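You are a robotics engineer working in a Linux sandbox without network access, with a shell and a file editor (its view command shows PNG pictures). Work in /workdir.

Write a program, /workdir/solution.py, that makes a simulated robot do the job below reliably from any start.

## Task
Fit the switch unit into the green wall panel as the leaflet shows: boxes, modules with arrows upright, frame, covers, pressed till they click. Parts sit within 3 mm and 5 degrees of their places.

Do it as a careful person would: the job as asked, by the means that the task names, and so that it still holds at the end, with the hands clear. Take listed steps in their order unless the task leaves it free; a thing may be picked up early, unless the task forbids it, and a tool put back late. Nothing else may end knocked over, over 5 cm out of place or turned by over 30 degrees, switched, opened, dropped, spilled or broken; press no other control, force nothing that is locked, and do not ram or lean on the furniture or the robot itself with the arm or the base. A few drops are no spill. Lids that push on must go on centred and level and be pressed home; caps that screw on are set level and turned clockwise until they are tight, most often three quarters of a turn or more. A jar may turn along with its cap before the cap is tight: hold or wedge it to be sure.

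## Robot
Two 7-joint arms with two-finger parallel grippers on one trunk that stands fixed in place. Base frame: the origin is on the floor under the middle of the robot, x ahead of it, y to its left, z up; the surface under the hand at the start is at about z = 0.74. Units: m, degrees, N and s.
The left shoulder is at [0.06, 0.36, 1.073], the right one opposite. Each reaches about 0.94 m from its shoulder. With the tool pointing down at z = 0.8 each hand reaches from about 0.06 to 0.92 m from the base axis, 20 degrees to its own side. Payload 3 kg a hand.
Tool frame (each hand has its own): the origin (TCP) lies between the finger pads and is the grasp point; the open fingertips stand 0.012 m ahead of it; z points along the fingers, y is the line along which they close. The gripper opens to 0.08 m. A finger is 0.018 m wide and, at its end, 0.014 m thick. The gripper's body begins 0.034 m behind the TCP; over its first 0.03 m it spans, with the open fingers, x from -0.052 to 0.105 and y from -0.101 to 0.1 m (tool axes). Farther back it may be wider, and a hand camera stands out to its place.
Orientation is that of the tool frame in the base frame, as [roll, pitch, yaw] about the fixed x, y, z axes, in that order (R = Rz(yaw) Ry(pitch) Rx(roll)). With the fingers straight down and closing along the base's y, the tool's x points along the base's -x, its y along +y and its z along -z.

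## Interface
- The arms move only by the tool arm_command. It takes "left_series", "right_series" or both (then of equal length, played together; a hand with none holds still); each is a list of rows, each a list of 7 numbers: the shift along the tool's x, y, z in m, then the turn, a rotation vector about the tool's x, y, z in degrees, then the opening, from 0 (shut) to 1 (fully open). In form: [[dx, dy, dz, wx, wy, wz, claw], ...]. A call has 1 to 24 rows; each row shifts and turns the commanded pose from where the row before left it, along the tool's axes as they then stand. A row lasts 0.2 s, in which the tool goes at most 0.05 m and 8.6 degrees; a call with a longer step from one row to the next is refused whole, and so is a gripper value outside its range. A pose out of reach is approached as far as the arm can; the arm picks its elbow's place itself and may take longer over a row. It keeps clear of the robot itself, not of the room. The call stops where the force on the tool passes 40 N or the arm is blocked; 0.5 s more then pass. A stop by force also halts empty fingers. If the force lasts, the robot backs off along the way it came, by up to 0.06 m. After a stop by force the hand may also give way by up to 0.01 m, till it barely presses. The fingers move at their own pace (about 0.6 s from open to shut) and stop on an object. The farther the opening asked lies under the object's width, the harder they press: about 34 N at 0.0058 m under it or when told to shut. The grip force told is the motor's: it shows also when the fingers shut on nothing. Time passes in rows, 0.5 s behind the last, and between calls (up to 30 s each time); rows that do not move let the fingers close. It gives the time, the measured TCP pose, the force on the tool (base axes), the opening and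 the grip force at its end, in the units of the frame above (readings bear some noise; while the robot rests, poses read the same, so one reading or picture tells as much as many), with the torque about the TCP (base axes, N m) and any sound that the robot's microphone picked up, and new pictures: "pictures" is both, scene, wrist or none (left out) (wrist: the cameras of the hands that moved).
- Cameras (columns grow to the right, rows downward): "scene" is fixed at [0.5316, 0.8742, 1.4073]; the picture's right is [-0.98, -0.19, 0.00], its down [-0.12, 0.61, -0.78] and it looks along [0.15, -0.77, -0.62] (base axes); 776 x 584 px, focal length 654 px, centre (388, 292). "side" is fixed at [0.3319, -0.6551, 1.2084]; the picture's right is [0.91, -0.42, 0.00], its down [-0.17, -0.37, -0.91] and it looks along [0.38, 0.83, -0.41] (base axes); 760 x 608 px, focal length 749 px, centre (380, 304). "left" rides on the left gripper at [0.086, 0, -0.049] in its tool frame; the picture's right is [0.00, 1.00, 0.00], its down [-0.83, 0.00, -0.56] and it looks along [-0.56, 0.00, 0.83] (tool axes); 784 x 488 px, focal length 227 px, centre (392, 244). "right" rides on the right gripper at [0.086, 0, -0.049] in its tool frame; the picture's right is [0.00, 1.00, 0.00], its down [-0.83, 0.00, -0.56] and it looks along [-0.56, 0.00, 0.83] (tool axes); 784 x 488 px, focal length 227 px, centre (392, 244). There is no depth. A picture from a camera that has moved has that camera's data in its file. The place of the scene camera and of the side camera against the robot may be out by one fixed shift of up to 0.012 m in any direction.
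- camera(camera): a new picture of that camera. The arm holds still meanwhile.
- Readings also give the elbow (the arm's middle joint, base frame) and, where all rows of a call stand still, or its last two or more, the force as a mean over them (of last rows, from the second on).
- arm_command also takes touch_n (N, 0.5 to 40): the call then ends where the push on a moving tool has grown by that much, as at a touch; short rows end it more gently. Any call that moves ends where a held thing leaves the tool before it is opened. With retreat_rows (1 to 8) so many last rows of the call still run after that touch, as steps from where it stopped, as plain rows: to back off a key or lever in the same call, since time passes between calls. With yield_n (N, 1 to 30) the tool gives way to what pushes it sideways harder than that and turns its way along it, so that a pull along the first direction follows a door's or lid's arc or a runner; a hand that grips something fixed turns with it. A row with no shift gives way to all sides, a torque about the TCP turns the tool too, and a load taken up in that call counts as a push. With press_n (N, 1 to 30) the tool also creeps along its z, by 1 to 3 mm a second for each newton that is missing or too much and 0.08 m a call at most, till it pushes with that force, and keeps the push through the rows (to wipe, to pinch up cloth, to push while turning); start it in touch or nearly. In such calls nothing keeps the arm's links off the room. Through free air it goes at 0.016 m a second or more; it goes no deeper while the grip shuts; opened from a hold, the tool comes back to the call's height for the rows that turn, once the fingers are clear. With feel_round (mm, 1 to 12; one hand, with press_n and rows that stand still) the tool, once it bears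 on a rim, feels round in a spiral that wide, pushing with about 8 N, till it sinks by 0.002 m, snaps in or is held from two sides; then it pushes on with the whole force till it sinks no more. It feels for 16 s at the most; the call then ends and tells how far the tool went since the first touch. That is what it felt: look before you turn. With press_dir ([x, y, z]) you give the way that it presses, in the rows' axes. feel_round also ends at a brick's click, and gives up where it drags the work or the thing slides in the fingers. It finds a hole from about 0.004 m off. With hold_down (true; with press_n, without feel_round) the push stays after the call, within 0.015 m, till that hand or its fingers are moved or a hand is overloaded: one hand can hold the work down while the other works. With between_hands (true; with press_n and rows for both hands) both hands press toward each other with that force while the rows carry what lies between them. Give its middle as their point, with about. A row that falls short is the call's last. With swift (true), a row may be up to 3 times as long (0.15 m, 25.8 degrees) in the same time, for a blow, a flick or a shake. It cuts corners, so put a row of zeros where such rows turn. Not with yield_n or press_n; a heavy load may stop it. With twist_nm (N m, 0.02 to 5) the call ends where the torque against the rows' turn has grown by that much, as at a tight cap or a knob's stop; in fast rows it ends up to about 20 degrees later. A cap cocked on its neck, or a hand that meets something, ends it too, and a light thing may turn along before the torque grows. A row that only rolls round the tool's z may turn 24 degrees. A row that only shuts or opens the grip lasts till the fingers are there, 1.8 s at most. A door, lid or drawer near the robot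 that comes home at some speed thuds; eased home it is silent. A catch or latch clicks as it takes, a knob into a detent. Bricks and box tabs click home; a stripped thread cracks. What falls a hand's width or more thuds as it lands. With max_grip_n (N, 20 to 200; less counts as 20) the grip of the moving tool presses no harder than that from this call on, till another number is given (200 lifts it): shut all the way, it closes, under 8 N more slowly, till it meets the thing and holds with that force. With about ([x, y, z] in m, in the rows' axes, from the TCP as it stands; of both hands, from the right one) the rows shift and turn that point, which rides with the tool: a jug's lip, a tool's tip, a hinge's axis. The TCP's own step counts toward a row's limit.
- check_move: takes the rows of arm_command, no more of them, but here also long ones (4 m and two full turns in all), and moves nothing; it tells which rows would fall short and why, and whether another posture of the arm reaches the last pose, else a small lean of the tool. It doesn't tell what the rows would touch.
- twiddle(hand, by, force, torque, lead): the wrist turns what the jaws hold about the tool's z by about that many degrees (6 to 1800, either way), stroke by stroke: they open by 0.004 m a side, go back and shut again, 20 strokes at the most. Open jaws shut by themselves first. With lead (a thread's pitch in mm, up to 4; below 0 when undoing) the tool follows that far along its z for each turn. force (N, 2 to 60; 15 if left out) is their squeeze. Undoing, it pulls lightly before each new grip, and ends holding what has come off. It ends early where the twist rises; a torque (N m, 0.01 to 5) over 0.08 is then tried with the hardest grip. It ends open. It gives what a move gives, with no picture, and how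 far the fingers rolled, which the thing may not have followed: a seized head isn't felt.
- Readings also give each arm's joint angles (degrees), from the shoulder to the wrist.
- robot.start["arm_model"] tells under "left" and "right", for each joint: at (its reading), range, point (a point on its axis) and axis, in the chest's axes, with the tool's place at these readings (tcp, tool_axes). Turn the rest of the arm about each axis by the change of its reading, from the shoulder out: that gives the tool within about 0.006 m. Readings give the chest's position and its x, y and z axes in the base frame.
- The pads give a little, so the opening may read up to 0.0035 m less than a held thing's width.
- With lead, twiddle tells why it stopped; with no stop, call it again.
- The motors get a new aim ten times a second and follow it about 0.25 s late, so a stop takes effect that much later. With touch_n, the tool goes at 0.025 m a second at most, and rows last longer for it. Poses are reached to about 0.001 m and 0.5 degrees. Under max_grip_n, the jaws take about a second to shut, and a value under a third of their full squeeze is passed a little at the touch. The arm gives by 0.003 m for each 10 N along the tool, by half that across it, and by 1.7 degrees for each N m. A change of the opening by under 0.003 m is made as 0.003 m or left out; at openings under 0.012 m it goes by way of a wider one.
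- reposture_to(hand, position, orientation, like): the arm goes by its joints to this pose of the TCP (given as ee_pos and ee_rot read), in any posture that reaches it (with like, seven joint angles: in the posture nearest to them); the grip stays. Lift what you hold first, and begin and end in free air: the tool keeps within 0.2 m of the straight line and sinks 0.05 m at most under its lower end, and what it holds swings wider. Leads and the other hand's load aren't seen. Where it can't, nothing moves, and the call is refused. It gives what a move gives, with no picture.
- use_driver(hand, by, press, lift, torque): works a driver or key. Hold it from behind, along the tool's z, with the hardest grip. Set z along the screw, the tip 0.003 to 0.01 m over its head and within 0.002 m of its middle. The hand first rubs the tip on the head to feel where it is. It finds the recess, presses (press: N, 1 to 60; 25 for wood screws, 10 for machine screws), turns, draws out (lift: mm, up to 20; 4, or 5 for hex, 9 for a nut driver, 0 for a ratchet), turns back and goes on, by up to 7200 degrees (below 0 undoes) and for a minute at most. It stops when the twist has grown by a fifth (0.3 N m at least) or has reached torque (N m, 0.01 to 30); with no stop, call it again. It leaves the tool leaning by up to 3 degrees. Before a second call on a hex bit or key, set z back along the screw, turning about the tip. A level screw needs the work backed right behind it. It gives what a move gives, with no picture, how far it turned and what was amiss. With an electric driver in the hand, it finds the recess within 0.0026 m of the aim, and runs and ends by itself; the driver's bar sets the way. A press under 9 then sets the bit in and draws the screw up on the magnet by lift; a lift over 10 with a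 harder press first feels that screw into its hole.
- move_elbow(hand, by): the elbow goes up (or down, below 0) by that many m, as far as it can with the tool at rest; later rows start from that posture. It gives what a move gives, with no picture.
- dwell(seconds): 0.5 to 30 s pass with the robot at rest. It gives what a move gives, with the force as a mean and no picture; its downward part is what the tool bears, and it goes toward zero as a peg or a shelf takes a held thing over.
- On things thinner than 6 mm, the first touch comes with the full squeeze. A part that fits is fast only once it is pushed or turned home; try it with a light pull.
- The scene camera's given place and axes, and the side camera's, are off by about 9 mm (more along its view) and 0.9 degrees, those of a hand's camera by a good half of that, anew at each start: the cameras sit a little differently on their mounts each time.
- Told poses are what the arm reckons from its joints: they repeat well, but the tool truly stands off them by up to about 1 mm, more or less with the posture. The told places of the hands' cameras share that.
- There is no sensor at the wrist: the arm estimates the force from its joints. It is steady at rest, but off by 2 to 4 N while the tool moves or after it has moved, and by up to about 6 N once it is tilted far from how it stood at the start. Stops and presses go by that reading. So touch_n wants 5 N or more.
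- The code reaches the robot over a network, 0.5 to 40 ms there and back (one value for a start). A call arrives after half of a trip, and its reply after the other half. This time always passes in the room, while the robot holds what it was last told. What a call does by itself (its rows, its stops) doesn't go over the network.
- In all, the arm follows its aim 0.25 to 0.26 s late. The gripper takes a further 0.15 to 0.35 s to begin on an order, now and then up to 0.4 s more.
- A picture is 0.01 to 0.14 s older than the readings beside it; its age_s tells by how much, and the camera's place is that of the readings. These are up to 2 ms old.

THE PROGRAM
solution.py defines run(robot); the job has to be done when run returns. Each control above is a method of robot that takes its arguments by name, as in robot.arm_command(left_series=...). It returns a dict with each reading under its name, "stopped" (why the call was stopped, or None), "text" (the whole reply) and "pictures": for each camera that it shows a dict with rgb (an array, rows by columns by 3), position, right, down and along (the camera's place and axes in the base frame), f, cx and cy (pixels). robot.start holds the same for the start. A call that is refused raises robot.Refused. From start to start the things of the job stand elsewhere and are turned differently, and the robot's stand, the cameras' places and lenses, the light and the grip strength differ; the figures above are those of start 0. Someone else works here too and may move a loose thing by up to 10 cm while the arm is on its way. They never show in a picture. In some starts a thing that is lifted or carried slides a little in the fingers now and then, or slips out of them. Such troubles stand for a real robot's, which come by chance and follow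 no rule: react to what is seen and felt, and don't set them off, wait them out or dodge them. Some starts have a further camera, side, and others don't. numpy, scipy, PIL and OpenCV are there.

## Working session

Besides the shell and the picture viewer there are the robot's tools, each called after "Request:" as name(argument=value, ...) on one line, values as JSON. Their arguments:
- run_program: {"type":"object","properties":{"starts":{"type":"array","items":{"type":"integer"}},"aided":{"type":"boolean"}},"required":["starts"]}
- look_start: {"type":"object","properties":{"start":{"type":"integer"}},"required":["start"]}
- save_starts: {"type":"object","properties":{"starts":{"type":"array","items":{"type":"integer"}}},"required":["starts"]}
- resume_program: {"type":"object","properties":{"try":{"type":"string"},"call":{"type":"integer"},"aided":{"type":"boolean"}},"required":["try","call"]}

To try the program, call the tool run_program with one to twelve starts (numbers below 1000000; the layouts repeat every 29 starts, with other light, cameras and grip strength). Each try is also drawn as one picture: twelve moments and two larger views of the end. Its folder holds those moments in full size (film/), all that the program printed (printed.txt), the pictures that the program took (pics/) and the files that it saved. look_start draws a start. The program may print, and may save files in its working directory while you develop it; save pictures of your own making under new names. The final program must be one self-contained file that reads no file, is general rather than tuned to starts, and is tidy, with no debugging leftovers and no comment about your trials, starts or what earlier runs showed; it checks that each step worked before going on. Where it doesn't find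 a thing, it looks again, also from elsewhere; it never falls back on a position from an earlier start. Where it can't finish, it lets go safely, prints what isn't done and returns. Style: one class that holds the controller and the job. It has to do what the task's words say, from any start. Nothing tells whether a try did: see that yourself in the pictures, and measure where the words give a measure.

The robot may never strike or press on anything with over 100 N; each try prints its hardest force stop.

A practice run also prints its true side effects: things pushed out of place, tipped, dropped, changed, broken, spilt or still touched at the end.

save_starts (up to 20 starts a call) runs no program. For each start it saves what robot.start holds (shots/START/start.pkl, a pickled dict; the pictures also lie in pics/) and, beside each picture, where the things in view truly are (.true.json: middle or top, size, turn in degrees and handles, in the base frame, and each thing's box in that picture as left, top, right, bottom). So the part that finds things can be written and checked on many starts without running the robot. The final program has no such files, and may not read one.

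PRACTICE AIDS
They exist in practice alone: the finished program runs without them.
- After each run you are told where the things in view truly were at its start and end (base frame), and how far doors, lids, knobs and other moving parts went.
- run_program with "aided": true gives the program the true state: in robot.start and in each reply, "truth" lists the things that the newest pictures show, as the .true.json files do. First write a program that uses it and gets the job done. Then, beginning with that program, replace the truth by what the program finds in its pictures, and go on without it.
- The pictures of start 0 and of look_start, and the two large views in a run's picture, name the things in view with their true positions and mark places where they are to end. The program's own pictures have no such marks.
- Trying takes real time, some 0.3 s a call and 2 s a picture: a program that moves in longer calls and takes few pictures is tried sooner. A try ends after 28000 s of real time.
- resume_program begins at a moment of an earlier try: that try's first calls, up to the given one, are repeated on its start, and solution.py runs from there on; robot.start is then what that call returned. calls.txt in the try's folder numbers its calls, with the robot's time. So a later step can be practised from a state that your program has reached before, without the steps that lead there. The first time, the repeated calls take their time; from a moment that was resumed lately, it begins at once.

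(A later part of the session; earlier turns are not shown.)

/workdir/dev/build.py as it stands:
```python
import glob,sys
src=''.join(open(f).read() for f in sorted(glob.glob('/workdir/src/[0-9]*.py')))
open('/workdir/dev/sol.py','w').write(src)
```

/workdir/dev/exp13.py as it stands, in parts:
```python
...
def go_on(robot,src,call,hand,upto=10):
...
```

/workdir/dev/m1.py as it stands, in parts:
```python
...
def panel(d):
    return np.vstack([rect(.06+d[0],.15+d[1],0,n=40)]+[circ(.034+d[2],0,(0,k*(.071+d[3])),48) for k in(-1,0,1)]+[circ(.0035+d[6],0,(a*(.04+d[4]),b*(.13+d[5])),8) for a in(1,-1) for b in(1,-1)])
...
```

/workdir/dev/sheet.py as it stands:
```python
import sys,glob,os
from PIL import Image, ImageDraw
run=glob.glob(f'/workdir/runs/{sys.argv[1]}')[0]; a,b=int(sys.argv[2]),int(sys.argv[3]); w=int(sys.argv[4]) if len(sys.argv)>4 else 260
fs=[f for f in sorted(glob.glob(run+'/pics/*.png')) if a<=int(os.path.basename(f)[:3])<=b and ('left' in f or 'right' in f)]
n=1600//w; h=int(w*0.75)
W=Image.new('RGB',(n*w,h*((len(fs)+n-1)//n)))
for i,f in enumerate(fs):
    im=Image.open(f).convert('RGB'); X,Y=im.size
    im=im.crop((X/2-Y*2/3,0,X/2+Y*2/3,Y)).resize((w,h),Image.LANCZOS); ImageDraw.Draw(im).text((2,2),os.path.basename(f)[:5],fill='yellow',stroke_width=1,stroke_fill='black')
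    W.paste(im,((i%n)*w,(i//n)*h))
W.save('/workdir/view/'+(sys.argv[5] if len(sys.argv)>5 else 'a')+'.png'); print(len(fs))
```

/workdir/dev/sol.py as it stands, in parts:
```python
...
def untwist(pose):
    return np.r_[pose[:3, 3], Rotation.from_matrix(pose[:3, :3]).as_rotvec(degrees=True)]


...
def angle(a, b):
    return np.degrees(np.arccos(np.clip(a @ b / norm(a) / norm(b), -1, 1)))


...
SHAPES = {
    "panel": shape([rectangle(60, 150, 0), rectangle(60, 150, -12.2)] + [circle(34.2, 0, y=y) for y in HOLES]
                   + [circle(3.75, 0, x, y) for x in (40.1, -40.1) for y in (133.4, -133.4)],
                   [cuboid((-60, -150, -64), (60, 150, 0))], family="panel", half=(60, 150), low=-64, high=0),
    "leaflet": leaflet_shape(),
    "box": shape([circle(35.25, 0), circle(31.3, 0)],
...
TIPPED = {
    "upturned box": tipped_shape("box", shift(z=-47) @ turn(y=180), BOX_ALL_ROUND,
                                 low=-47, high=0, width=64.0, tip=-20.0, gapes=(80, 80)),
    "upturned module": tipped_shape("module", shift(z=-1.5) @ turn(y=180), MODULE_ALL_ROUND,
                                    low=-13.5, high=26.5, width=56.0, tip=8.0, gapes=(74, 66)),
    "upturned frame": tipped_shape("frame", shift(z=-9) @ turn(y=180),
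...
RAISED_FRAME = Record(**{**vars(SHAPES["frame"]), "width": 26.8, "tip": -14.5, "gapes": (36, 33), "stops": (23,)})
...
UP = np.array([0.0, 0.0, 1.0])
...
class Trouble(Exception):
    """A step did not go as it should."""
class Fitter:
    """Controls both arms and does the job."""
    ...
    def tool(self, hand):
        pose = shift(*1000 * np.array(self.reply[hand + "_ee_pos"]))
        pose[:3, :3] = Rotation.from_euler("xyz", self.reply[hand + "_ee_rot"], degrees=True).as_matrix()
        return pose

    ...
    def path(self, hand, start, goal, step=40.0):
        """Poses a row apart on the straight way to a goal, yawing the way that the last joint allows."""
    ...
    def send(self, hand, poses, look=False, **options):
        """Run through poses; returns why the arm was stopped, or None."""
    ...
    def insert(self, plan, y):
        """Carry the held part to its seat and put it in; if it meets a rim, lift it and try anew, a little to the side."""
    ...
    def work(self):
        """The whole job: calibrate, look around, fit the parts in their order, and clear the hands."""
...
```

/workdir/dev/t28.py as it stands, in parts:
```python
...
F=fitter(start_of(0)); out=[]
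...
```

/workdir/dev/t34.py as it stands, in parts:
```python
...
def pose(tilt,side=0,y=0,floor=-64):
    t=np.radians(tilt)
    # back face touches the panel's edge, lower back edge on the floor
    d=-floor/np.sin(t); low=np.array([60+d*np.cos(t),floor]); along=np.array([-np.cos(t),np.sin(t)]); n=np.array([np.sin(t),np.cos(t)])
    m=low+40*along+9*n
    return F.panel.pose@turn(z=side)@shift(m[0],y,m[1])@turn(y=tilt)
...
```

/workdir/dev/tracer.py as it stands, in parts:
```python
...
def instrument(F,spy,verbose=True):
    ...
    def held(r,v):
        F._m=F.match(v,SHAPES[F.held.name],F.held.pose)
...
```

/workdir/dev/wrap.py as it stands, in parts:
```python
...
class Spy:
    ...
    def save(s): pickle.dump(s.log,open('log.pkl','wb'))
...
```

View /workdir/view/a.png

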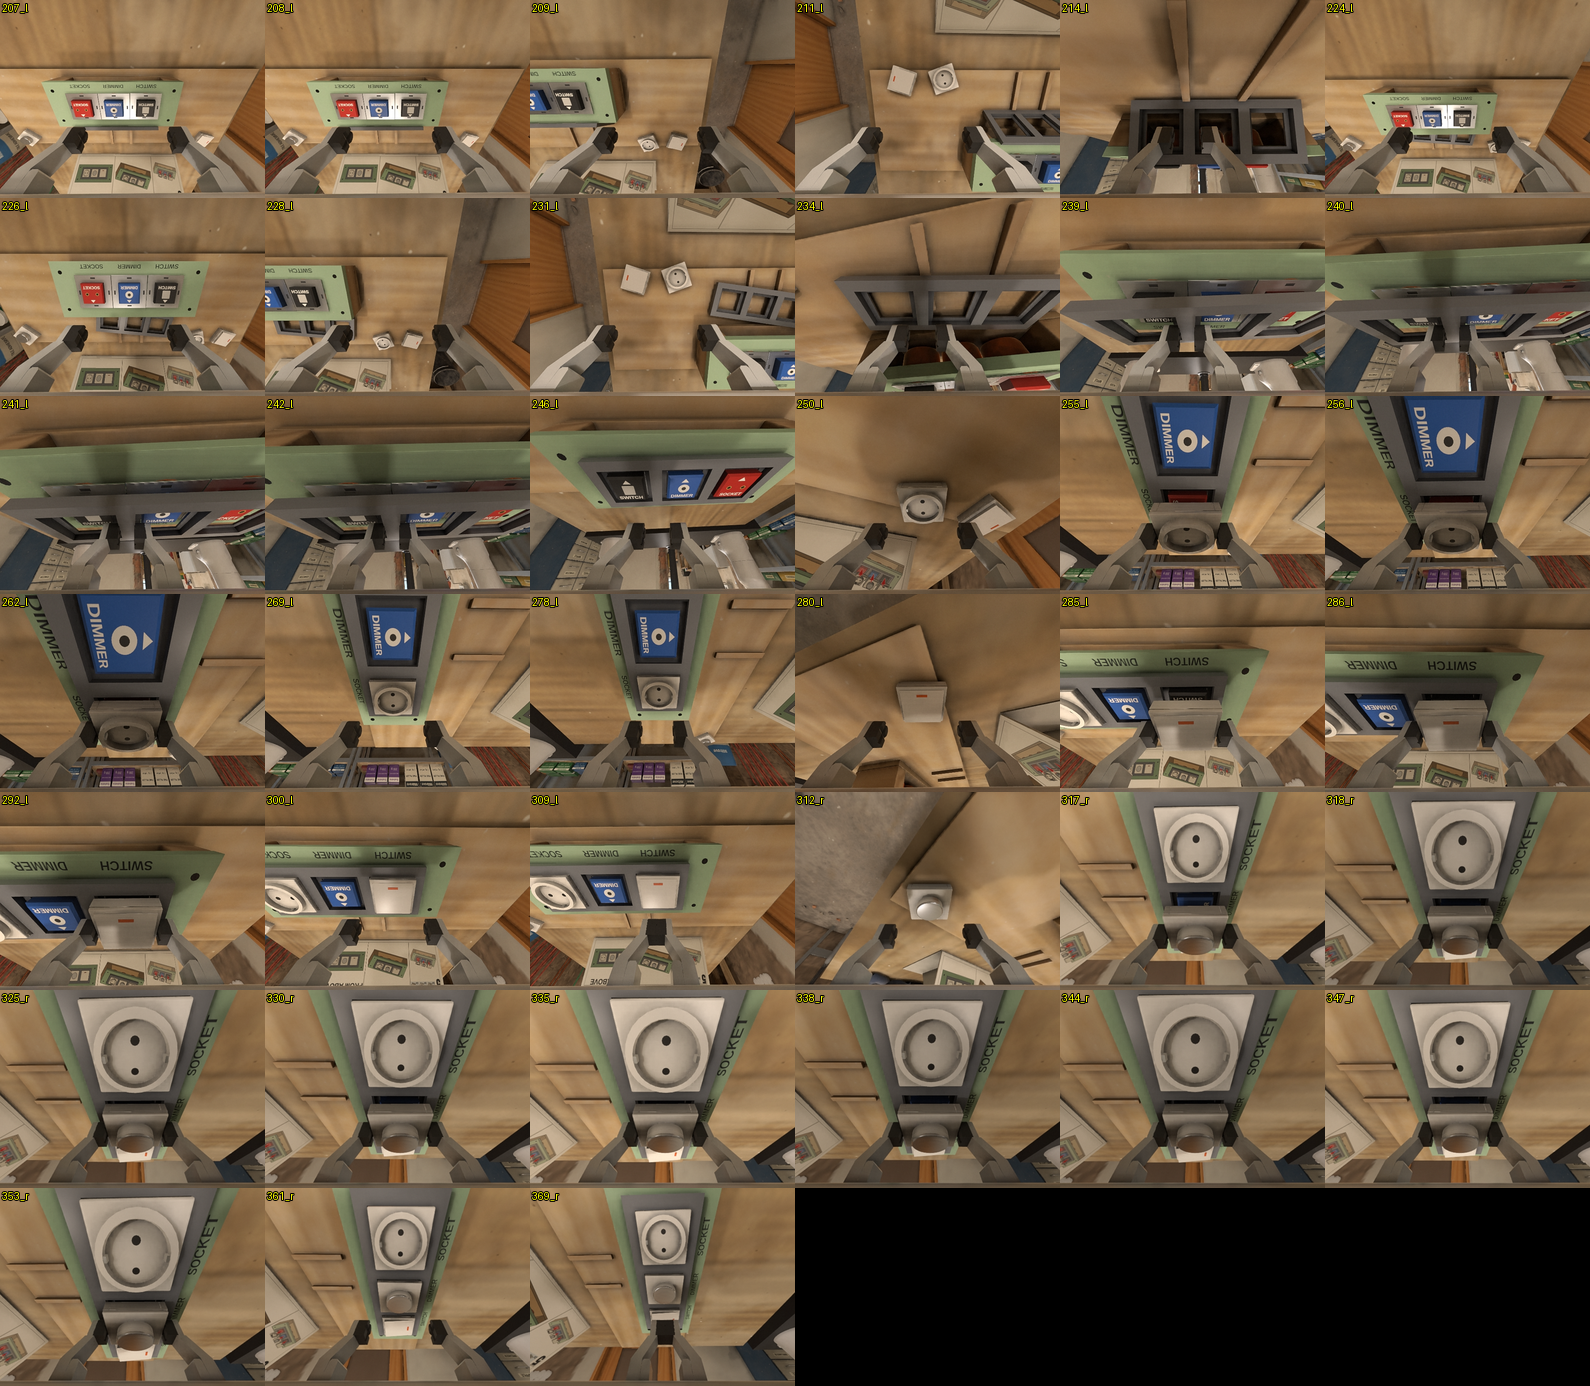

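```bash
cd /workdir && cat > dev/ed2.py <<'EOF'
import glob
def sub(a,b):
    hits=[f for f in sorted(glob.glob('/workdir/src/[0-9]*.py')) if a in open(f).read()]
    assert len(hits)==1,(hits,a); s=open(hits[0]).read(); assert s.count(a)==1,a; open(hits[0],'w').write(s.replace(a,b))
EOF
python3 - <<'EOF'
import sys; sys.path.insert(0,'/workdir/dev')
from ed2 import sub
sub('''        raised = part.name == "frame" and "frame" not in self.upset and 26 < part.pose[2, 3] - self.table < 34
        model = RAISED_FRAME if raised else SHAPES[part.name]
''','''        on_rests = "frame" not in self.upset and 26 < part.pose[2, 3] - self.table < 34
        raised = part.name == "frame" and (on_rests or angle(part.pose[:3, 2], UP) > 32)
        model = RAISED_FRAME if raised else SHAPES[part.name]
''')
sub('# Where the frame lies on its rests, the fingers','# Where the frame lies on its rests or leans steeply, the fingers')
EOF
(cd dev && python3 t34.py) ; cat > solution.py <<'EOF'
import sys; sys.path.insert(0,'/workdir/dev')
import exp13
def run(robot): exp13.go_on(robot,'068_start4086',168,'left',7)
EOF
cat > dev/exp14.py <<'EOF'
"""dev only: lets the frame go on its way, to practise the recovery"""
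import contextlib, traceback, os, sys
from sol import *
from wrap import Spy
from tracer import instrument
def dropper(F,rng,drops,family='frame'):
    move=F.move; left=[drops]
    def m(hand,*goals,**k):
        if F.held and F.held.model.family==family and F.held.name not in TIPPED and len(goals)>1 and left[0] and k.get('look'):
            left[0]-=1; poses=[F.aim[hand]]
            for g in goals:
                if not np.allclose(g,poses[-1]): poses+=F.path(hand,poses[-1],g,12)
            far=np.array([norm((p-poses[-1])[:2,3]) for p in poses]); want=rng.uniform(15,min(135,far[0]))
            i=max(int(np.argmax(far<want)),1)
            F.send(hand,poses[1:i+1]); F.claw[hand]=min(80,F.held.model.width+9); F.send(hand,[poses[i]]*2)
            print('DROPPED at',untwist(inv(F.panel.pose)@F.tool(hand)@inv(F.held.grasp)).round())
            raise Trouble('let go')
        return move(hand,*goals,**k)
    F.move=m
def run(robot,drops=2):
    spy=Spy(robot); F=Fitter(spy); spy.fitter=F; instrument(F,spy); out=open('trace.txt','w',buffering=1)
    n=int(os.getcwd().split('start')[-1]); dropper(F,np.random.default_rng(n),drops)
    del F.todo[7:]
    survey=F.survey; count=[0]
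    def s(*a):
        count[0]+=1
        if count[0]>20: raise KeyboardInterrupt
        return survey(*a)
    F.survey=s
    with contextlib.redirect_stdout(out):
        try: F.work()
        except KeyboardInterrupt: print('GAVE UP')
        except Exception: traceback.print_exc(file=out)
    spy.save()
    for l in open('trace.txt'):
        if not l.startswith(('[','  ')): print(l[:110].rstrip())
EOF
```

```text
60 0 [ 85.  -3. -25.] left (180, 35.5) lean 40 hand tilt 20 cost 77 aside 36 gap 12.6 2s
60 180 [-85.   3. -25.] left (0, -35.5) lean 20 hand tilt 40 cost 32  36 gap 10.0 0s
54 0 [ 90.  -3. -26.] left (0, 35.5) lean 30 hand tilt 24 cost 49  36 gap 13.0 0s
54 180 [-90.   3. -26.] left (0, -35.5) lean 15 hand tilt 39 cost 27  36 gap 15.3 0s
45 0 [ 94.  -3. -21.] left (0, 35.5) lean 25 hand tilt 20 cost 33  36 gap 16.7 0s
45 180 [-94.   3. -21.] left (0, -35.5) lean 5 hand tilt 40 cost 17  36 gap 18.2 0s
52 0 [ 86.  -3. -19.] left (0, 35.5) lean 30 hand tilt 22 cost 41  36 gap 13.7 0s
52 180 [-86.   3. -19.] left (0, -35.5) lean 10 hand tilt 42 cost 23  36 gap 10.6 0s
65 0 [ 77.  -3. -16.] left (180, 35.5) lean 45 hand tilt 20 cost 91 aside 36 gap 5.1 2s
65 180 [-77.   3. -16.] left (0, -35.5) lean 25 hand tilt 40 cost 52  33 gap 2.9 0s
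72 0 [ 77.  -3. -23.] left (180, 35.5) lean 55 hand tilt 17 cost 101 aside 36 gap 4.6 2s
72 180 [-77.   3. -23.] left (0, -35.5) lean 30 hand tilt 42 cost 59  33 gap 2.6 0s
80 0 there is no way to take the frame 2s
80 180 there is no way to take the frame 8s
```

Request:
resume_program(try="067_start4086", call=178, aided=true)

```text
start 4086: the program ran to its end; ended at 422 s after 29 calls; force stops 0; side effects: none; picture: runs/071_start4086/film.png
truly, at the start (base frame, m): grey triple frame middle [0.75, 0.05, 0.764], turned -90.0 degrees; orange cavity box middle [0.575, 0.267, 0.775], turned -90.0 degrees; orange cavity box middle [0.575, 0.37, 0.775], turned -90.0 degrees; orange cavity box middle [0.68, 0.267, 0.775], turned -90.0 degrees; black switch module middle [0.477, -0.278, 0.76], turned -95.0 degrees; rocker cover middle [0.774, 0.352, 0.761], turned 162.0 degrees; blue dimmer module middle [0.73, -0.161, 0.772], turned 2.0 degrees; knob cover middle [0.762, -0.285, 0.764], turned 41.0 degrees; red socket module middle [0.527, -0.175, 0.772], turned -98.0 degrees; socket cover middle [0.778, 0.259, 0.761], turned -160.0 degrees; green wall panel middle [0.6, 0.05, 0.784], turned -90.0 degrees; switch kit board middle [0.66, 0.05, 0.75], turned -90.0 degrees
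truly, at the end (base frame, m): grey triple frame middle [0.6, 0.049, 0.824], turned -90.0 degrees; black switch module middle [0.599, 0.12, 0.811], turned -91.0 degrees; rocker cover middle [0.774, 0.352, 0.761], turned 162.0 degrees; blue dimmer module middle [0.599, 0.049, 0.811], turned -90.0 degrees; knob cover middle [0.762, -0.285, 0.764], turned 41.0 degrees; red socket module middle [0.599, -0.022, 0.811], turned -90.0 degrees; socket cover middle [0.778, 0.259, 0.761], turned -160.0 degrees
truly, parts that move: white mailer front wall turns from 90 (shut) to 0 (open) degrees: 0 at the start, 0 to 0 on the way, 0 at the end; white mailer left front ear turns from 90 (shut) to 0 (open) degrees: -0 at the start, -0 to -0 on the way, -0 at the end; white mailer right front ear turns from 90 (shut) to 0 (open) degrees: -0 at the start, -0 to -0 on the way, -0 at the end
```

```bash
cd /workdir && cp dev/final_v4.py solution.py; cut -c1-220 runs/071_start4086/trace.txt | head -60; python3 dev/sheet.py 071_start4086 0 999 265 a
```

```text
[4 350s] survey ('left', ['frame'], 0, 250) ['socket cover 0.79 778,259,764 y109 t0', 'knob cover 0.75 762,-286,763 y41 t1', 'rocker cover 0.71 775,352,764 y-108 t1', 'frame 0.69 684,47,791 y-0 t60']
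[4 350s] PLAN frame 0.0 left (180, 35.5) lean 40 cost 77 gape 36 spot
[6 384s]  confirm True frame 1.02 685.24 46.85 792.09 yaw -0.0 tilt 59.5
[8 386s]    feel miss 1.1 0.73 -0.25 0.74 F [ 1.8 -0.1  0.2]
[10 388s]  fetched op 25.6
[12 395s]    feel miss 0.7 -0.48 0.43 0.33 F [-0.1 -1.7  3.1]
[14 398s] PLAN frame 0.0 left (180, 35.5) lean 0 cost 0 gape 26 
[16 401s]  confirm True frame 1.13 356.17 105.04 748.77 yaw -0.2 tilt 0.2
[18 403s]    feel miss 1.0 -0.18 -0.85 0.47 F [ 0.8 -1.   0.7]
[20 405s]  fetched op 13.5
[21 408s]    held m0.86 in tool 0.13 35.47 6.31 | on panel 1.32 0.67 38.48 0.05 -0.04 -0.05 | panel m0.70 599.27 48.64 816.20 -0.14 -0.10 -0.22
[22 410s]    held m0.87 in tool 0.12 35.47 6.31 | on panel -1.18 0.04 28.57 0.02 -0.10 -0.02 | panel m0.68 599.28 48.81 816.11 -0.10 -0.05 -0.14
[26 413s]    feel miss 0.5 -0.08 -0.05 0.44 F [ 0.4 -0.1 -1. ]
[28 416s]   seat frame ('0.54 -0.00 -0.25 -0.03 0.03 0.13', 0.9)
OWED 0
10
```

```bash
cd /workdir && python3 - <<'EOF'
import sys; sys.path.insert(0,'/workdir/dev')
from ed2 import sub
sub('(on_rests or angle(part.pose[:3, 2], UP) > 32)','(on_rests or 32 < angle(part.pose[:3, 2], UP) < 73)')
EOF
python3 dev/build.py; cat > solution.py <<'EOF'
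import sys; sys.path.insert(0,'/workdir/dev')
from exp14 import run
EOF
```

```text
(no output)
```

Request:
run_program(starts=[6001,6002,6003,6004,6005,6006,6007,6008,6009,6010,6011,6012], aided=true)

```text
start 6001: the program ran to its end; ended at 886 s after 262 calls; force stops 0; side effects: none; picture: runs/072_start6001/film.png
truly, at the start (base frame, m): grey triple frame middle [0.8, 0.05, 0.764], turned -90.0 degrees; orange cavity box middle [0.603, 0.319, 0.775], turned -76.0 degrees; orange cavity box middle [0.847, 0.363, 0.775], turned -84.0 degrees; orange cavity box middle [0.73, 0.267, 0.775], turned -90.0 degrees; black switch module middle [0.555, -0.284, 0.767], turned 137.0 degrees; rocker cover middle [0.753, 0.37, 0.761], turned -170.0 degrees; blue dimmer module middle [0.747, -0.167, 0.772], turned -120.0 degrees; knob cover middle [0.802, -0.287, 0.764], turned 23.0 degrees; red socket module middle [0.557, -0.166, 0.768], turned -81.0 degrees; socket cover middle [0.857, 0.237, 0.76], turned -136.0 degrees; green wall panel middle [0.65, 0.05, 0.784], turned -90.0 degrees; switch kit board middle [0.71, 0.05, 0.75], turned -90.0 degrees
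truly, at the end (base frame, m): grey triple frame middle [0.651, 0.05, 0.824], turned -90.0 degrees; orange cavity box middle [0.651, 0.05, 0.794], turned -111.0 degrees; orange cavity box middle [0.652, -0.021, 0.794], turned -113.0 degrees; orange cavity box middle [0.651, 0.121, 0.794], turned -94.0 degrees; black switch module middle [0.651, 0.121, 0.811], turned -90.0 degrees; rocker cover middle [0.753, 0.37, 0.761], turned -170.0 degrees; blue dimmer module middle [0.651, 0.05, 0.811], turned -90.0 degrees; knob cover middle [0.802, -0.287, 0.764], turned 23.0 degrees; red socket module middle [0.652, -0.021, 0.811], turned -90.0 degrees; socket cover middle [0.857, 0.237, 0.76], turned -136.0 degrees
DROPPED at [114.  -0.  34.  -0.   0.  -0.]
Trying again: let go.
DROPPED at [91. -0. 34.  0. -0. -0.]
Trying again: let go.
Trying again: the left hand was stopped: stopped in row 5 (left hand): the held thing left the tool; the comma
Trying again: the left hand was stopped: stopped in row 5 (left hand): the held thing left the tool; the comma

start 6002: the program ran to its end; ended at 664 s after 231 calls; force stops 0; side effects: none; picture: runs/072_start6002/film.png
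truly, at the start (base frame, m): grey triple frame middle [0.75, 0.0, 0.764], turned -90.0 degrees; orange cavity box middle [0.575, 0.217, 0.775], turned -90.0 degrees; orange cavity box middle [0.779, 0.291, 0.775], turned 29.0 degrees; orange cavity box middle [0.68, 0.217, 0.775], turned -90.0 degrees; black switch module middle [0.575, -0.32, 0.772], turned -90.0 degrees; rocker cover middle [0.619, 0.309, 0.761], turned -1.0 degrees; blue dimmer module middle [0.68, -0.217, 0.772], turned -90.0 degrees; knob cover middle [0.676, -0.364, 0.764], turned 16.0 degrees; red socket module middle [0.482, -0.302, 0.76], turned 12.0 degrees; socket cover middle [0.806, 0.19, 0.76], turned 30.0 degrees; green wall panel middle [0.6, 0.0, 0.784], turned -90.0 degrees; switch kit board middle [0.66, 0.0, 0.75], turned -90.0 degrees
truly, at the end (base frame, m): grey triple frame middle [0.601, 0.0, 0.824], turned -90.0 degrees; orange cavity box middle [0.601, -0.071, 0.794], turned -123.0 degrees; orange cavity box middle [0.601, 0.0, 0.794], turned -5.0 degrees; orange cavity box middle [0.601, 0.071, 0.794], turned -117.0 degrees; black switch module middle [0.601, 0.071, 0.811], turned -91.0 degrees; rocker cover middle [0.619, 0.309, 0.761], turned -1.0 degrees; blue dimmer module middle [0.601, 0.0, 0.811], turned -90.0 degrees; knob cover middle [0.676, -0.364, 0.764], turned 16.0 degrees; red socket module middle [0.601, -0.071, 0.811], turned -90.0 degrees; socket cover middle [0.806, 0.19, 0.76], turned 30.0 degrees
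DROPPED at [92. -1. 35.  0.  0.  0.]
Trying again: let go.
DROPPED at [45. -2. 52. -0. -4. -0.]
Trying again: let go.

start 6003: the program ran to its end; ended at 648 s after 241 calls; force stops 0; side effects: none; picture: runs/072_start6003/film.png
truly, at the start (base frame, m): grey triple frame middle [0.8, 0.15, 0.764], turned -90.0 degrees; orange cavity box middle [0.625, 0.367, 0.775], turned -90.0 degrees; orange cavity box middle [0.625, 0.47, 0.775], turned -90.0 degrees; orange cavity box middle [0.73, 0.367, 0.775], turned -90.0 degrees; black switch module middle [0.609, -0.202, 0.772], turned -23.0 degrees; rocker cover middle [0.714, 0.467, 0.761], turned 44.0 degrees; blue dimmer module middle [0.822, -0.08, 0.772], turned -157.0 degrees; knob cover middle [0.815, -0.207, 0.764], turned 23.0 degrees; red socket module middle [0.586, -0.067, 0.772], turned 38.0 degrees; socket cover middle [0.815, 0.32, 0.761], turned -90.0 degrees; green wall panel middle [0.65, 0.15, 0.784], turned -90.0 degrees; switch kit board middle [0.71, 0.15, 0.75], turned -90.0 degrees
truly, at the end (base frame, m): grey triple frame middle [0.65, 0.15, 0.824], turned -90.0 degrees; orange cavity box middle [0.65, 0.151, 0.794], turned -115.0 degrees; orange cavity box middle [0.65, 0.222, 0.794], turned -114.0 degrees; orange cavity box middle [0.65, 0.08, 0.794], turned -117.0 degrees; black switch module middle [0.65, 0.222, 0.811], turned -90.0 degrees; rocker cover middle [0.714, 0.467, 0.761], turned 44.0 degrees; blue dimmer module middle [0.65, 0.151, 0.811], turned -90.0 degrees; knob cover middle [0.815, -0.207, 0.764], turned 23.0 degrees; red socket module middle [0.65, 0.08, 0.811], turned -90.0 degrees; socket cover middle [0.815, 0.32, 0.761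], turned -90.0 degrees
truly, parts that move: white mailer tuck flap turns from 90 (shut) to 0 (open) degrees: -0 at the start, -0 to -0 on the way, -0 at the end
DROPPED at [35. -1. 39.  0.  0.  0.]
Trying again: let go.
DROPPED at [21. -1. 38.  0.  9. -0.]
Trying again: let go.

start 6004: the program ran to its end; ended at 598 s after 214 calls; force stops 0; side effects: none; picture: runs/072_start6004/film.png
truly, at the start (base frame, m): grey triple frame middle [0.7, 0.0, 0.764], turned -90.0 degrees; orange cavity box middle [0.508, 0.22, 0.775], turned -63.0 degrees; orange cavity box middle [0.525, 0.32, 0.775], turned -90.0 degrees; orange cavity box middle [0.63, 0.217, 0.775], turned -90.0 degrees; black switch module middle [0.503, -0.303, 0.772], turned 16.0 degrees; rocker cover middle [0.717, 0.323, 0.761], turned 15.0 degrees; blue dimmer module middle [0.699, -0.21, 0.772], turned -92.0 degrees; knob cover middle [0.696, -0.332, 0.764], turned -33.0 degrees; red socket module middle [0.426, -0.199, 0.76], turned -100.0 degrees; socket cover middle [0.739, 0.182, 0.761], turned -57.0 degrees; green wall panel middle [0.55, 0.0, 0.784], turned -90.0 degrees; switch kit board middle [0.61, 0.0, 0.75], turned -90.0 degrees
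truly, at the end (base frame, m): grey triple frame middle [0.55, -0.001, 0.824], turned -90.0 degrees; orange cavity box middle [0.55, 0.07, 0.794], turned -65.0 degrees; orange cavity box middle [0.55, -0.001, 0.794], turned -116.0 degrees; orange cavity box middle [0.55, -0.072, 0.794], turned -120.0 degrees; black switch module middle [0.55, 0.07, 0.811], turned -90.0 degrees; rocker cover middle [0.717, 0.323, 0.761], turned 15.0 degrees; blue dimmer module middle [0.55, -0.001, 0.811], turned -90.0 degrees; knob cover middle [0.696, -0.332, 0.764], turned -33.0 degrees; red socket module middle [0.55, -0.072, 0.811], turned -90.0 degrees; socket cover middle [0.739, 0.182, 0.761], turned -57.0 degrees
DROPPED at [35.  0. 38. -0. -0.  0.]
Trying again: let go.
DROPPED at [33. -3. 39.  1. -0.  2.]
Trying again: let go.

start 6005: the program ran to its end; ended at 544 s after 218 calls; force stops 0; side effects: none; picture: runs/072_start6005/film.png
truly, at the start (base frame, m): grey triple frame middle [0.75, 0.0, 0.764], turned -90.0 degrees; orange cavity box middle [0.575, 0.217, 0.775], turned -90.0 degrees; orange cavity box middle [0.575, 0.32, 0.775], turned -90.0 degrees; orange cavity box middle [0.68, 0.217, 0.775], turned -90.0 degrees; black switch module middle [0.478, -0.218, 0.76], turned -30.0 degrees; rocker cover middle [0.772, 0.322, 0.761], turned -116.0 degrees; blue dimmer module middle [0.769, -0.233, 0.772], turned 165.0 degrees; knob cover middle [0.718, -0.322, 0.764], turned 180.0 degrees; red socket module middle [0.575, -0.217, 0.772], turned -90.0 degrees; socket cover middle [0.765, 0.17, 0.761], turned -90.0 degrees; green wall panel middle [0.6, 0.0, 0.784], turned -90.0 degrees; switch kit board middle [0.66, 0.0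, 0.75], turned -90.0 degrees
truly, at the end (base frame, m): grey triple frame middle [0.6, -0.001, 0.824], turned -90.0 degrees; orange cavity box middle [0.599, 0.07, 0.794], turned -115.0 degrees; orange cavity box middle [0.599, -0.001, 0.794], turned -114.0 degrees; orange cavity box middle [0.6, -0.072, 0.794], turned -120.0 degrees; black switch module middle [0.599, 0.07, 0.811], turned -90.0 degrees; rocker cover middle [0.772, 0.322, 0.761], turned -116.0 degrees; blue dimmer module middle [0.599, -0.001, 0.811], turned -90.0 degrees; knob cover middle [0.718, -0.322, 0.764], turned 180.0 degrees; red socket module middle [0.6, -0.072, 0.811], turned -90.0 degrees; socket cover middle [0.765, 0.17, 0.761], turned -90.0 degrees
Trying again: the right hand was stopped: stopped in row 4 (right hand): the held thing left the tool; the com
DROPPED at [93. -1. 35. -0.  0. -0.]
Trying again: let go.
DROPPED at [23.  1. 39.  0.  0. -1.]
Trying again: let go.

start 6006: the program ran to its end; ended at 385 s after 200 calls; force stops 1, the hardest at 41 N; side effects: none; picture: runs/072_start6006/film.png
truly, at the start (base frame, m): grey triple frame middle [0.8, 0.0, 0.764], turned -90.0 degrees; orange cavity box middle [0.625, 0.217, 0.775], turned -90.0 degrees; orange cavity box middle [0.625, 0.32, 0.775], turned -90.0 degrees; orange cavity box middle [0.73, 0.217, 0.775], turned -90.0 degrees; black switch module middle [0.579, -0.35, 0.772], turned 107.0 degrees; rocker cover middle [0.718, 0.33, 0.761], turned 88.0 degrees; blue dimmer module middle [0.803, -0.212, 0.772], turned 88.0 degrees; knob cover middle [0.788, -0.317, 0.764], turned -164.0 degrees; red socket module middle [0.532, -0.145, 0.76], turned 81.0 degrees; socket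 cover middle [0.868, 0.193, 0.757], turned 175.0 degrees; green wall panel middle [0.65, 0.0, 0.784], turned -90.0 degrees; switch kit board middle [0.71, 0.0, 0.75], turned -90.0 degrees
truly, at the end (base frame, m): grey triple frame middle [0.8, 0.0, 0.764], turned -90.0 degrees; orange cavity box middle [0.651, -0.071, 0.794], turned -121.0 degrees; orange cavity box middle [0.652, 0.0, 0.794], turned -114.0 degrees; orange cavity box middle [0.652, 0.071, 0.794], turned -89.0 degrees; black switch module middle [0.652, 0.071, 0.811], turned -90.0 degrees; rocker cover middle [0.718, 0.33, 0.761], turned 88.0 degrees; blue dimmer module middle [0.652, 0.0, 0.811], turned -90.0 degrees; knob cover middle [0.788, -0.317, 0.764], turned -164.0 degrees; red socket module middle [0.653, -0.073, 0.81], turned -90.0 degrees; socket cover middle [0.868, 0.193, 0.757], turned 175.0 degrees
Trying again: the socket module is not in its seat.
Trying again: the socket module is out of reach.
Trying again: the socket module is out of reach.
Trying again: the socket module is out of reach.
Trying again: the socket module is out of reach.
Trying again: the socket module is out of reach.
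Trying again: the socket module is out of reach.
Trying again: the socket module is out of reach.
Stopped: the socket module could not be fitted. Not done: socket module, frame.

start 6007: the program ran to its end; ended at 547 s after 214 calls; force stops 0; side effects: none; picture: runs/072_start6007/film.png
truly, at the start (base frame, m): grey triple frame middle [0.75, 0.0, 0.764], turned -90.0 degrees; orange cavity box middle [0.575, 0.217, 0.775], turned -90.0 degrees; orange cavity box middle [0.617, 0.314, 0.775], turned 6.0 degrees; orange cavity box middle [0.68, 0.217, 0.775], turned -90.0 degrees; black switch module middle [0.57, -0.338, 0.772], turned 22.0 degrees; rocker cover middle [0.812, 0.262, 0.758], turned -115.0 degrees; blue dimmer module middle [0.732, -0.177, 0.772], turned -10.0 degrees; knob cover middle [0.76, -0.333, 0.764], turned 43.0 degrees; red socket module middle [0.481, -0.214, 0.76], turned -99.0 degrees; socket cover middle [0.765, 0.17, 0.761], turned -90.0 degrees; green wall panel middle [0.6, 0.0, 0.784], turned -90.0 degrees; switch kit board middle [0.66, 0.0, 0.75], turned -90.0 degrees
truly, at the end (base frame, m): grey triple frame middle [0.6, -0.001, 0.824], turned -90.0 degrees; orange cavity box middle [0.6, -0.071, 0.794], turned -117.0 degrees; orange cavity box middle [0.6, 0.071, 0.794], turned -21.0 degrees; orange cavity box middle [0.6, 0.0, 0.794], turned -117.0 degrees; black switch module middle [0.6, 0.071, 0.811], turned -90.0 degrees; rocker cover middle [0.812, 0.262, 0.758], turned -114.0 degrees; blue dimmer module middle [0.6, 0.0, 0.811], turned -90.0 degrees; knob cover middle [0.76, -0.333, 0.764], turned 43.0 degrees; red socket module middle [0.6, -0.071, 0.811], turned -90.0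 degrees; socket cover middle [0.765, 0.17, 0.761], turned -90.0 degrees
DROPPED at [115.  -1.  34.   0.   0.  -0.]
Trying again: let go.
DROPPED at [46. -0. 37. -0.  0.  0.]
Trying again: let go.

start 6008: the program ran to its end; ended at 662 s after 253 calls; force stops 0; side effects: none; picture: runs/072_start6008/film.png
truly, at the start (base frame, m): grey triple frame middle [0.7, -0.05, 0.764], turned -90.0 degrees; orange cavity box middle [0.525, 0.167, 0.775], turned -90.0 degrees; orange cavity box middle [0.615, 0.271, 0.775], turned -180.0 degrees; orange cavity box middle [0.63, 0.167, 0.775], turned -90.0 degrees; black switch module middle [0.529, -0.393, 0.772], turned -60.0 degrees; rocker cover middle [0.705, 0.269, 0.761], turned -110.0 degrees; blue dimmer module middle [0.702, -0.231, 0.772], turned -149.0 degrees; knob cover middle [0.684, -0.403, 0.764], turned -50.0 degrees; red socket module middle [0.427, -0.145, 0.76], turned 140.0 degrees; socket cover middle [0.767, 0.168, 0.757], turned 1.0 degrees; green wall panel middle [0.55, -0.05, 0.784], turned -90.0 degrees; switch kit board middle [0.61, -0.05, 0.75], turned -90.0 degrees
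truly, at the end (base frame, m): grey triple frame middle [0.55, -0.05, 0.824], turned -90.0 degrees; orange cavity box middle [0.55, 0.021, 0.794], turned -90.0 degrees; orange cavity box middle [0.55, -0.121, 0.794], turned 144.0 degrees; orange cavity box middle [0.55, -0.05, 0.794], turned -124.0 degrees; black switch module middle [0.55, 0.021, 0.811], turned -90.0 degrees; rocker cover middle [0.705, 0.269, 0.761], turned -110.0 degrees; blue dimmer module middle [0.55, -0.05, 0.811], turned -90.0 degrees; knob cover middle [0.684, -0.403, 0.764], turned -50.0 degrees; red socket module middle [0.55, -0.121, 0.811], turned -90.0 degrees; socket cover middle [0.767, 0.168, 0.757], turned 1.0 degrees
DROPPED at [68. -1. 37. -0.  0.  0.]
Trying again: let go.
Trying again: it found no way there; nothing moved.
DROPPED at [-19.   2.  41.  -0.  -0. 172.]
Trying again: let go.

start 6009: the program ran to its end; ended at 667 s after 244 calls; force stops 0; side effects: none; picture: runs/072_start6009/film.png
truly, at the start (base frame, m): grey triple frame middle [0.8, 0.15, 0.764], turned -90.0 degrees; orange cavity box middle [0.834, 0.417, 0.775], turned 93.0 degrees; orange cavity box middle [0.621, 0.4, 0.775], turned 29.0 degrees; orange cavity box middle [0.73, 0.367, 0.775], turned -90.0 degrees; black switch module middle [0.527, -0.121, 0.76], turned 50.0 degrees; rocker cover middle [0.73, 0.465, 0.761], turned -90.0 degrees; blue dimmer module middle [0.767, -0.01, 0.772], turned 180.0 degrees; knob cover middle [0.637, -0.183, 0.764], turned -147.0 degrees; red socket module middle [0.532, 0.216, 0.76], turned 72.0 degrees; socket cover middle [0.863, 0.312, 0.758], turned 170.0 degrees; green wall panel middle [0.65, 0.15, 0.784], turned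 -90.0 degrees; switch kit board middle [0.71, 0.15, 0.75], turned -90.0 degrees
truly, at the end (base frame, m): grey triple frame middle [0.65, 0.15, 0.824], turned -90.0 degrees; orange cavity box middle [0.651, 0.221, 0.794], turned 64.0 degrees; orange cavity box middle [0.651, 0.079, 0.794], turned 2.0 degrees; orange cavity box middle [0.651, 0.15, 0.794], turned -114.0 degrees; black switch module middle [0.651, 0.221, 0.811], turned -90.0 degrees; rocker cover middle [0.73, 0.465, 0.761], turned -90.0 degrees; blue dimmer module middle [0.651, 0.15, 0.811], turned -90.0 degrees; knob cover middle [0.637, -0.183, 0.764], turned -147.0 degrees; red socket module middle [0.651, 0.079, 0.811], turned -90.0 degrees; socket cover middle [0.864, 0.312, 0.758], turned 171.0 degrees
DROPPED at [47. -1. 39. -0. -0.  0.]
Trying again: let go.
DROPPED at [55. -1. 53.  0. -6.  0.]
Trying again: let go.

start 6010: the program ran to its end; ended at 544 s after 221 calls; force stops 0; side effects: none; picture: runs/072_start6010/film.png
truly, at the start (base frame, m): grey triple frame middle [0.8, 0.05, 0.764], turned -90.0 degrees; orange cavity box middle [0.625, 0.267, 0.775], turned -90.0 degrees; orange cavity box middle [0.625, 0.37, 0.775], turned -90.0 degrees; orange cavity box middle [0.73, 0.267, 0.775], turned -90.0 degrees; black switch module middle [0.541, -0.289, 0.76], turned -5.0 degrees; rocker cover middle [0.793, 0.368, 0.761], turned -180.0 degrees; blue dimmer module middle [0.769, -0.179, 0.772], turned 128.0 degrees; knob cover middle [0.749, -0.297, 0.764], turned 44.0 degrees; red socket module middle [0.527, -0.083, 0.76], turned 118.0 degrees; socket cover middle [0.844, 0.222, 0.761], turned 119.0 degrees; green wall panel middle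 [0.65, 0.05, 0.784], turned -90.0 degrees; switch kit board middle [0.71, 0.05, 0.75], turned -90.0 degrees
truly, at the end (base frame, m): grey triple frame middle [0.651, 0.05, 0.824], turned -89.0 degrees; orange cavity box middle [0.651, -0.022, 0.794], turned -115.0 degrees; orange cavity box middle [0.651, 0.12, 0.794], turned -130.0 degrees; orange cavity box middle [0.651, 0.049, 0.794], turned -116.0 degrees; black switch module middle [0.651, 0.12, 0.811], turned -90.0 degrees; rocker cover middle [0.793, 0.368, 0.761], turned -180.0 degrees; blue dimmer module middle [0.651, 0.049, 0.811], turned -90.0 degrees; knob cover middle [0.749, -0.297, 0.764], turned 44.0 degrees; red socket module middle [0.651, -0.022, 0.811], turned -90.0 degrees; socket cover middle [0.844, 0.222, 0.761], turned 119.0 degrees
DROPPED at [70. -1. 37.  0.  0. -0.]
Trying again: let go.
DROPPED at [-104.   23.   28.   -0.   -0.    0.]
Trying again: let go.

start 6011: the program ran to its end; ended at 690 s after 246 calls; force stops 0; side effects: none; picture: runs/072_start6011/film.png
truly, at the start (base frame, m): grey triple frame middle [0.75, 0.0, 0.764], turned -90.0 degrees; orange cavity box middle [0.672, 0.313, 0.775], turned 30.0 degrees; orange cavity box middle [0.552, 0.327, 0.775], turned -22.0 degrees; orange cavity box middle [0.68, 0.217, 0.775], turned -90.0 degrees; black switch module middle [0.496, -0.356, 0.766], turned 11.0 degrees; rocker cover middle [0.78, 0.313, 0.761], turned -136.0 degrees; blue dimmer module middle [0.735, -0.188, 0.772], turned 111.0 degrees; knob cover middle [0.698, -0.341, 0.764], turned -143.0 degrees; red socket module middle [0.524, -0.214, 0.772], turned 57.0 degrees; socket cover middle [0.765, 0.17, 0.761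], turned -90.0 degrees; green wall panel middle [0.6, 0.0, 0.784], turned -90.0 degrees; switch kit board middle [0.66, 0.0, 0.75], turned -90.0 degrees
truly, at the end (base frame, m): grey triple frame middle [0.6, 0.0, 0.824], turned 90.0 degrees; orange cavity box middle [0.6, -0.071, 0.794], turned -4.0 degrees; orange cavity box middle [0.6, 0.071, 0.794], turned -58.0 degrees; orange cavity box middle [0.6, 0.0, 0.794], turned -116.0 degrees; black switch module middle [0.6, 0.071, 0.811], turned -90.0 degrees; rocker cover middle [0.78, 0.313, 0.761], turned -136.0 degrees; blue dimmer module middle [0.6, 0.0, 0.811], turned -90.0 degrees; knob cover middle [0.698, -0.341, 0.764], turned -143.0 degrees; red socket module middle [0.6, -0.071, 0.811], turned -90.0 degrees; socket cover middle [0.765, 0.17, 0.761], turned -90.0 degrees
DROPPED at [115.  -1.  34.  -0.   0.   0.]
Trying again: let go.
DROPPED at [56. -2. 52. -0. -6. -0.]
Trying again: let go.
Trying again: it found no way there; nothing moved.
Trying again: the left hand was stopped: stopped (left hand): the held thing left the tool; the commanded pose

start 6012: the program ran to its end; ended at 632 s after 244 calls; force stops 0; side effects: none; picture: runs/072_start6012/film.png
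truly, at the start (base frame, m): grey triple frame middle [0.8, 0.05, 0.764], turned -90.0 degrees; orange cavity box middle [0.625, 0.267, 0.775], turned -90.0 degrees; orange cavity box middle [0.625, 0.37, 0.775], turned -90.0 degrees; orange cavity box middle [0.73, 0.267, 0.775], turned -90.0 degrees; black switch module middle [0.625, -0.27, 0.772], turned -90.0 degrees; rocker cover middle [0.765, 0.381, 0.761], turned 175.0 degrees; blue dimmer module middle [0.758, -0.176, 0.772], turned 1.0 degrees; knob cover middle [0.817, -0.289, 0.764], turned 142.0 degrees; red socket module middle [0.535, -0.204, 0.76], turned -88.0 degrees; socket cover middle [0.836, 0.254, 0.761], turned 178.0 degrees; green wall panel middle [0.65, 0.05, 0.784], turned -90.0 degrees; switch kit board middle [0.71, 0.05, 0.75], turned -90.0 degrees
truly, at the end (base frame, m): grey triple frame middle [0.649, 0.049, 0.824], turned -90.0 degrees; orange cavity box middle [0.649, 0.121, 0.794], turned -115.0 degrees; orange cavity box middle [0.649, 0.05, 0.794], turned -121.0 degrees; orange cavity box middle [0.649, -0.021, 0.794], turned -117.0 degrees; black switch module middle [0.649, 0.121, 0.811], turned -90.0 degrees; rocker cover middle [0.765, 0.381, 0.761], turned 175.0 degrees; blue dimmer module middle [0.649, 0.05, 0.811], turned -89.0 degrees; knob cover middle [0.817, -0.289, 0.764], turned 142.0 degrees; red socket module middle [0.649, -0.021, 0.811], turned -90.0 degrees; socket cover middle [0.836, 0.254, 0.761], turned 178.0 degrees
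DROPPED at [92. -0. 36. -0.  0.  0.]
Trying again: let go.
DROPPED at [69.  0. 36.  2.  0.  3.]
Trying again: let go.
```

```bash
cd /workdir && cp dev/final_v4.py solution.py
```

```text
(no output)
```

```bash
cd /workdir && cmp solution.py dev/final_v4.py; grep -n "PLAN socket" runs/072_start6006/trace.txt; awk '/PLAN switch module/{f=1} f' runs/072_start6006/trace.txt | cut -c1-210 | head -70
```

```text
72:[138 295s] PLAN socket module -71.0 right (180, 0) lean 0 cost 9 gape 62 
[114 260s] PLAN switch module 71.0 right (180, 0) lean 0 cost 3 gape 62 
[116 267s]  confirm True switch module 0.97 580.09 -349.61 779.30 yaw -162.7 tilt 0.5
[118 269s]    feel miss 1.2 0.51 0.90 0.70 F [-0.1  0.1  0.6]
[120 272s]  fetched op 41.2
[122 278s]    held m0.89 in tool 0.36 0.15 13.75 | on panel 0.14 71.04 44.17 0.16 -0.96 0.20 | panel m0.80 650.32 -0.41 816.12 -0.03 0.10 -0.17
[123 280s]    held m0.88 in tool 0.38 0.19 13.73 | on panel 0.15 72.24 32.92 -0.30 -0.16 -0.11 | panel m0.81 650.75 -0.28 816.09 0.04 0.08 -0.17
[128 285s]    feel miss 0.7 -0.04 -0.51 0.52 F [0.5 0.  0.9]
[129 286s]    held m0.87 in tool 0.09 0.19 13.91 | on panel -0.34 71.61 7.29 0.01 0.05 -0.30 | panel m0.84 650.82 -0.70 816.27 0.02 0.04 -0.15
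      call 131 t 288.1 | stopped in row 2 (right hand): the force on the tool changed by as much as was asked; the commanded pose now l []
[131 288s]    feel miss 1.8 -0.52 0.11 1.69 F [-1.6 -1.7  0.5]
      call 135 t 291.0 |  ['heard: snap']
[135 291s]    push 0 F [-4.7 -5.4 16.3] z 831.8
[138 295s]   seat switch module ('-0.65 0.11 -0.07 -0.46 -0.16 0.85', 0.78)
[138 295s] PLAN socket module -71.0 right (180, 0) lean 0 cost 9 gape 62 
[141 302s]  confirm True socket module 0.98 533.17 -144.90 767.50 yaw 171.4 tilt 0.4
[143 305s]    feel miss 0.9 0.22 -0.57 0.70 F [-0.2 -0.6  2.6]
[145 308s]  fetched op 41.2
[147 315s]    held m0.89 in tool -0.24 0.22 13.86 | on panel -0.03 -71.72 44.35 0.22 -0.65 -0.46 | panel m0.78 650.91 0.37 816.17 -0.17 -0.09 -0.00
[148 317s]    held m0.89 in tool -0.17 0.17 13.82 | on panel 0.16 -71.93 32.93 -0.07 -0.40 0.36 | panel m0.76 651.40 0.44 816.54 -0.09 -0.00 -0.22
[153 322s]    feel miss 0.5 0.16 0.23 -0.37 F [ 0.6 -0.1  0.9]
[154 322s]    held m0.88 in tool -0.29 0.16 13.85 | on panel -0.05 -72.16 7.14 0.19 0.18 0.39 | panel m0.79 651.71 0.79 816.33 -0.06 -0.10 -0.28
      call 156 t 324.7 | stopped in row 2 (right hand): the force on the tool changed by as much as was asked; the commanded pose now l []
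[156 325s]    feel miss 1.7 0.58 0.40 1.54 F [ 0.3 -0.5  2.1]
      call 162 t 329.4 | stopped in row 1 (right hand): the force on the tool passed its limit at 41 N (the readings are from after the []
[162 329s]    push 1 F [-0.3 -0.3 -0.3] z 831.6
[165 333s]   seat socket module ('1.48 -0.01 -1.09 -0.12 -0.07 -0.23', 0.81)
      call 168 t 337.1 | stopped in row 3 (right hand): the force on the tool changed by as much as was asked; the commanded pose now l []
[168 337s]    feel miss 13.6 -0.16 0.03 13.61 F [ 0.6 -0.5  1. ]
[171 339s]    push 1 F [-1.1 -1.8  7.6] z 843.1
[180 346s]    push 1 F [-3.6 -1.2 32.8] z 843.0
[181 348s]   seat socket module None
Trying again: the socket module is not in its seat.
[186 359s]   seat socket module ('1.77 -2.25 -2.13 0.24 -0.53 0.03', 0.86)
[186 359s]   seat socket module ('1.78 -2.25 -2.13 0.22 -0.52 0.03', 0.86)
Trying again: the socket module is out of reach.
[188 363s]   seat socket module ('1.73 -2.25 -2.14 0.36 -0.93 0.14', 0.84)
[188 363s]   seat socket module ('1.73 -2.25 -2.14 0.35 -0.93 0.13', 0.84)
Trying again: the socket module is out of reach.
[190 366s]   seat socket module ('1.69 -2.27 -2.02 0.17 -0.92 -0.06', 0.85)
[190 366s]   seat socket module ('1.69 -2.26 -2.03 0.17 -0.92 -0.06', 0.84)
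Trying again: the socket module is out of reach.
[192 370s]   seat socket module ('1.63 -2.24 -2.12 0.18 -0.72 0.04', 0.82)
[192 370s]   seat socket module ('1.63 -2.24 -2.11 0.18 -0.72 0.04', 0.82)
Trying again: the socket module is out of reach.
[194 373s]   seat socket module ('1.64 -2.31 -2.05 0.34 -1.10 0.12', 0.83)
[194 373s]   seat socket module ('1.65 -2.31 -2.05 0.34 -1.09 0.12', 0.83)
Trying again: the socket module is out of reach.
[196 376s]   seat socket module ('1.83 -2.28 -2.14 0.36 -0.61 -0.02', 0.83)
[196 376s]   seat socket module ('1.83 -2.28 -2.14 0.36 -0.61 -0.02', 0.83)
Trying again: the socket module is out of reach.
[198 380s]   seat socket module ('1.61 -2.27 -2.06 0.19 -0.67 0.06', 0.83)
[198 380s]   seat socket module ('1.62 -2.27 -2.06 0.19 -0.66 0.06', 0.83)
Trying again: the socket module is out of reach.
Stopped: the socket module could not be fitted. Not done: socket module, frame.
```

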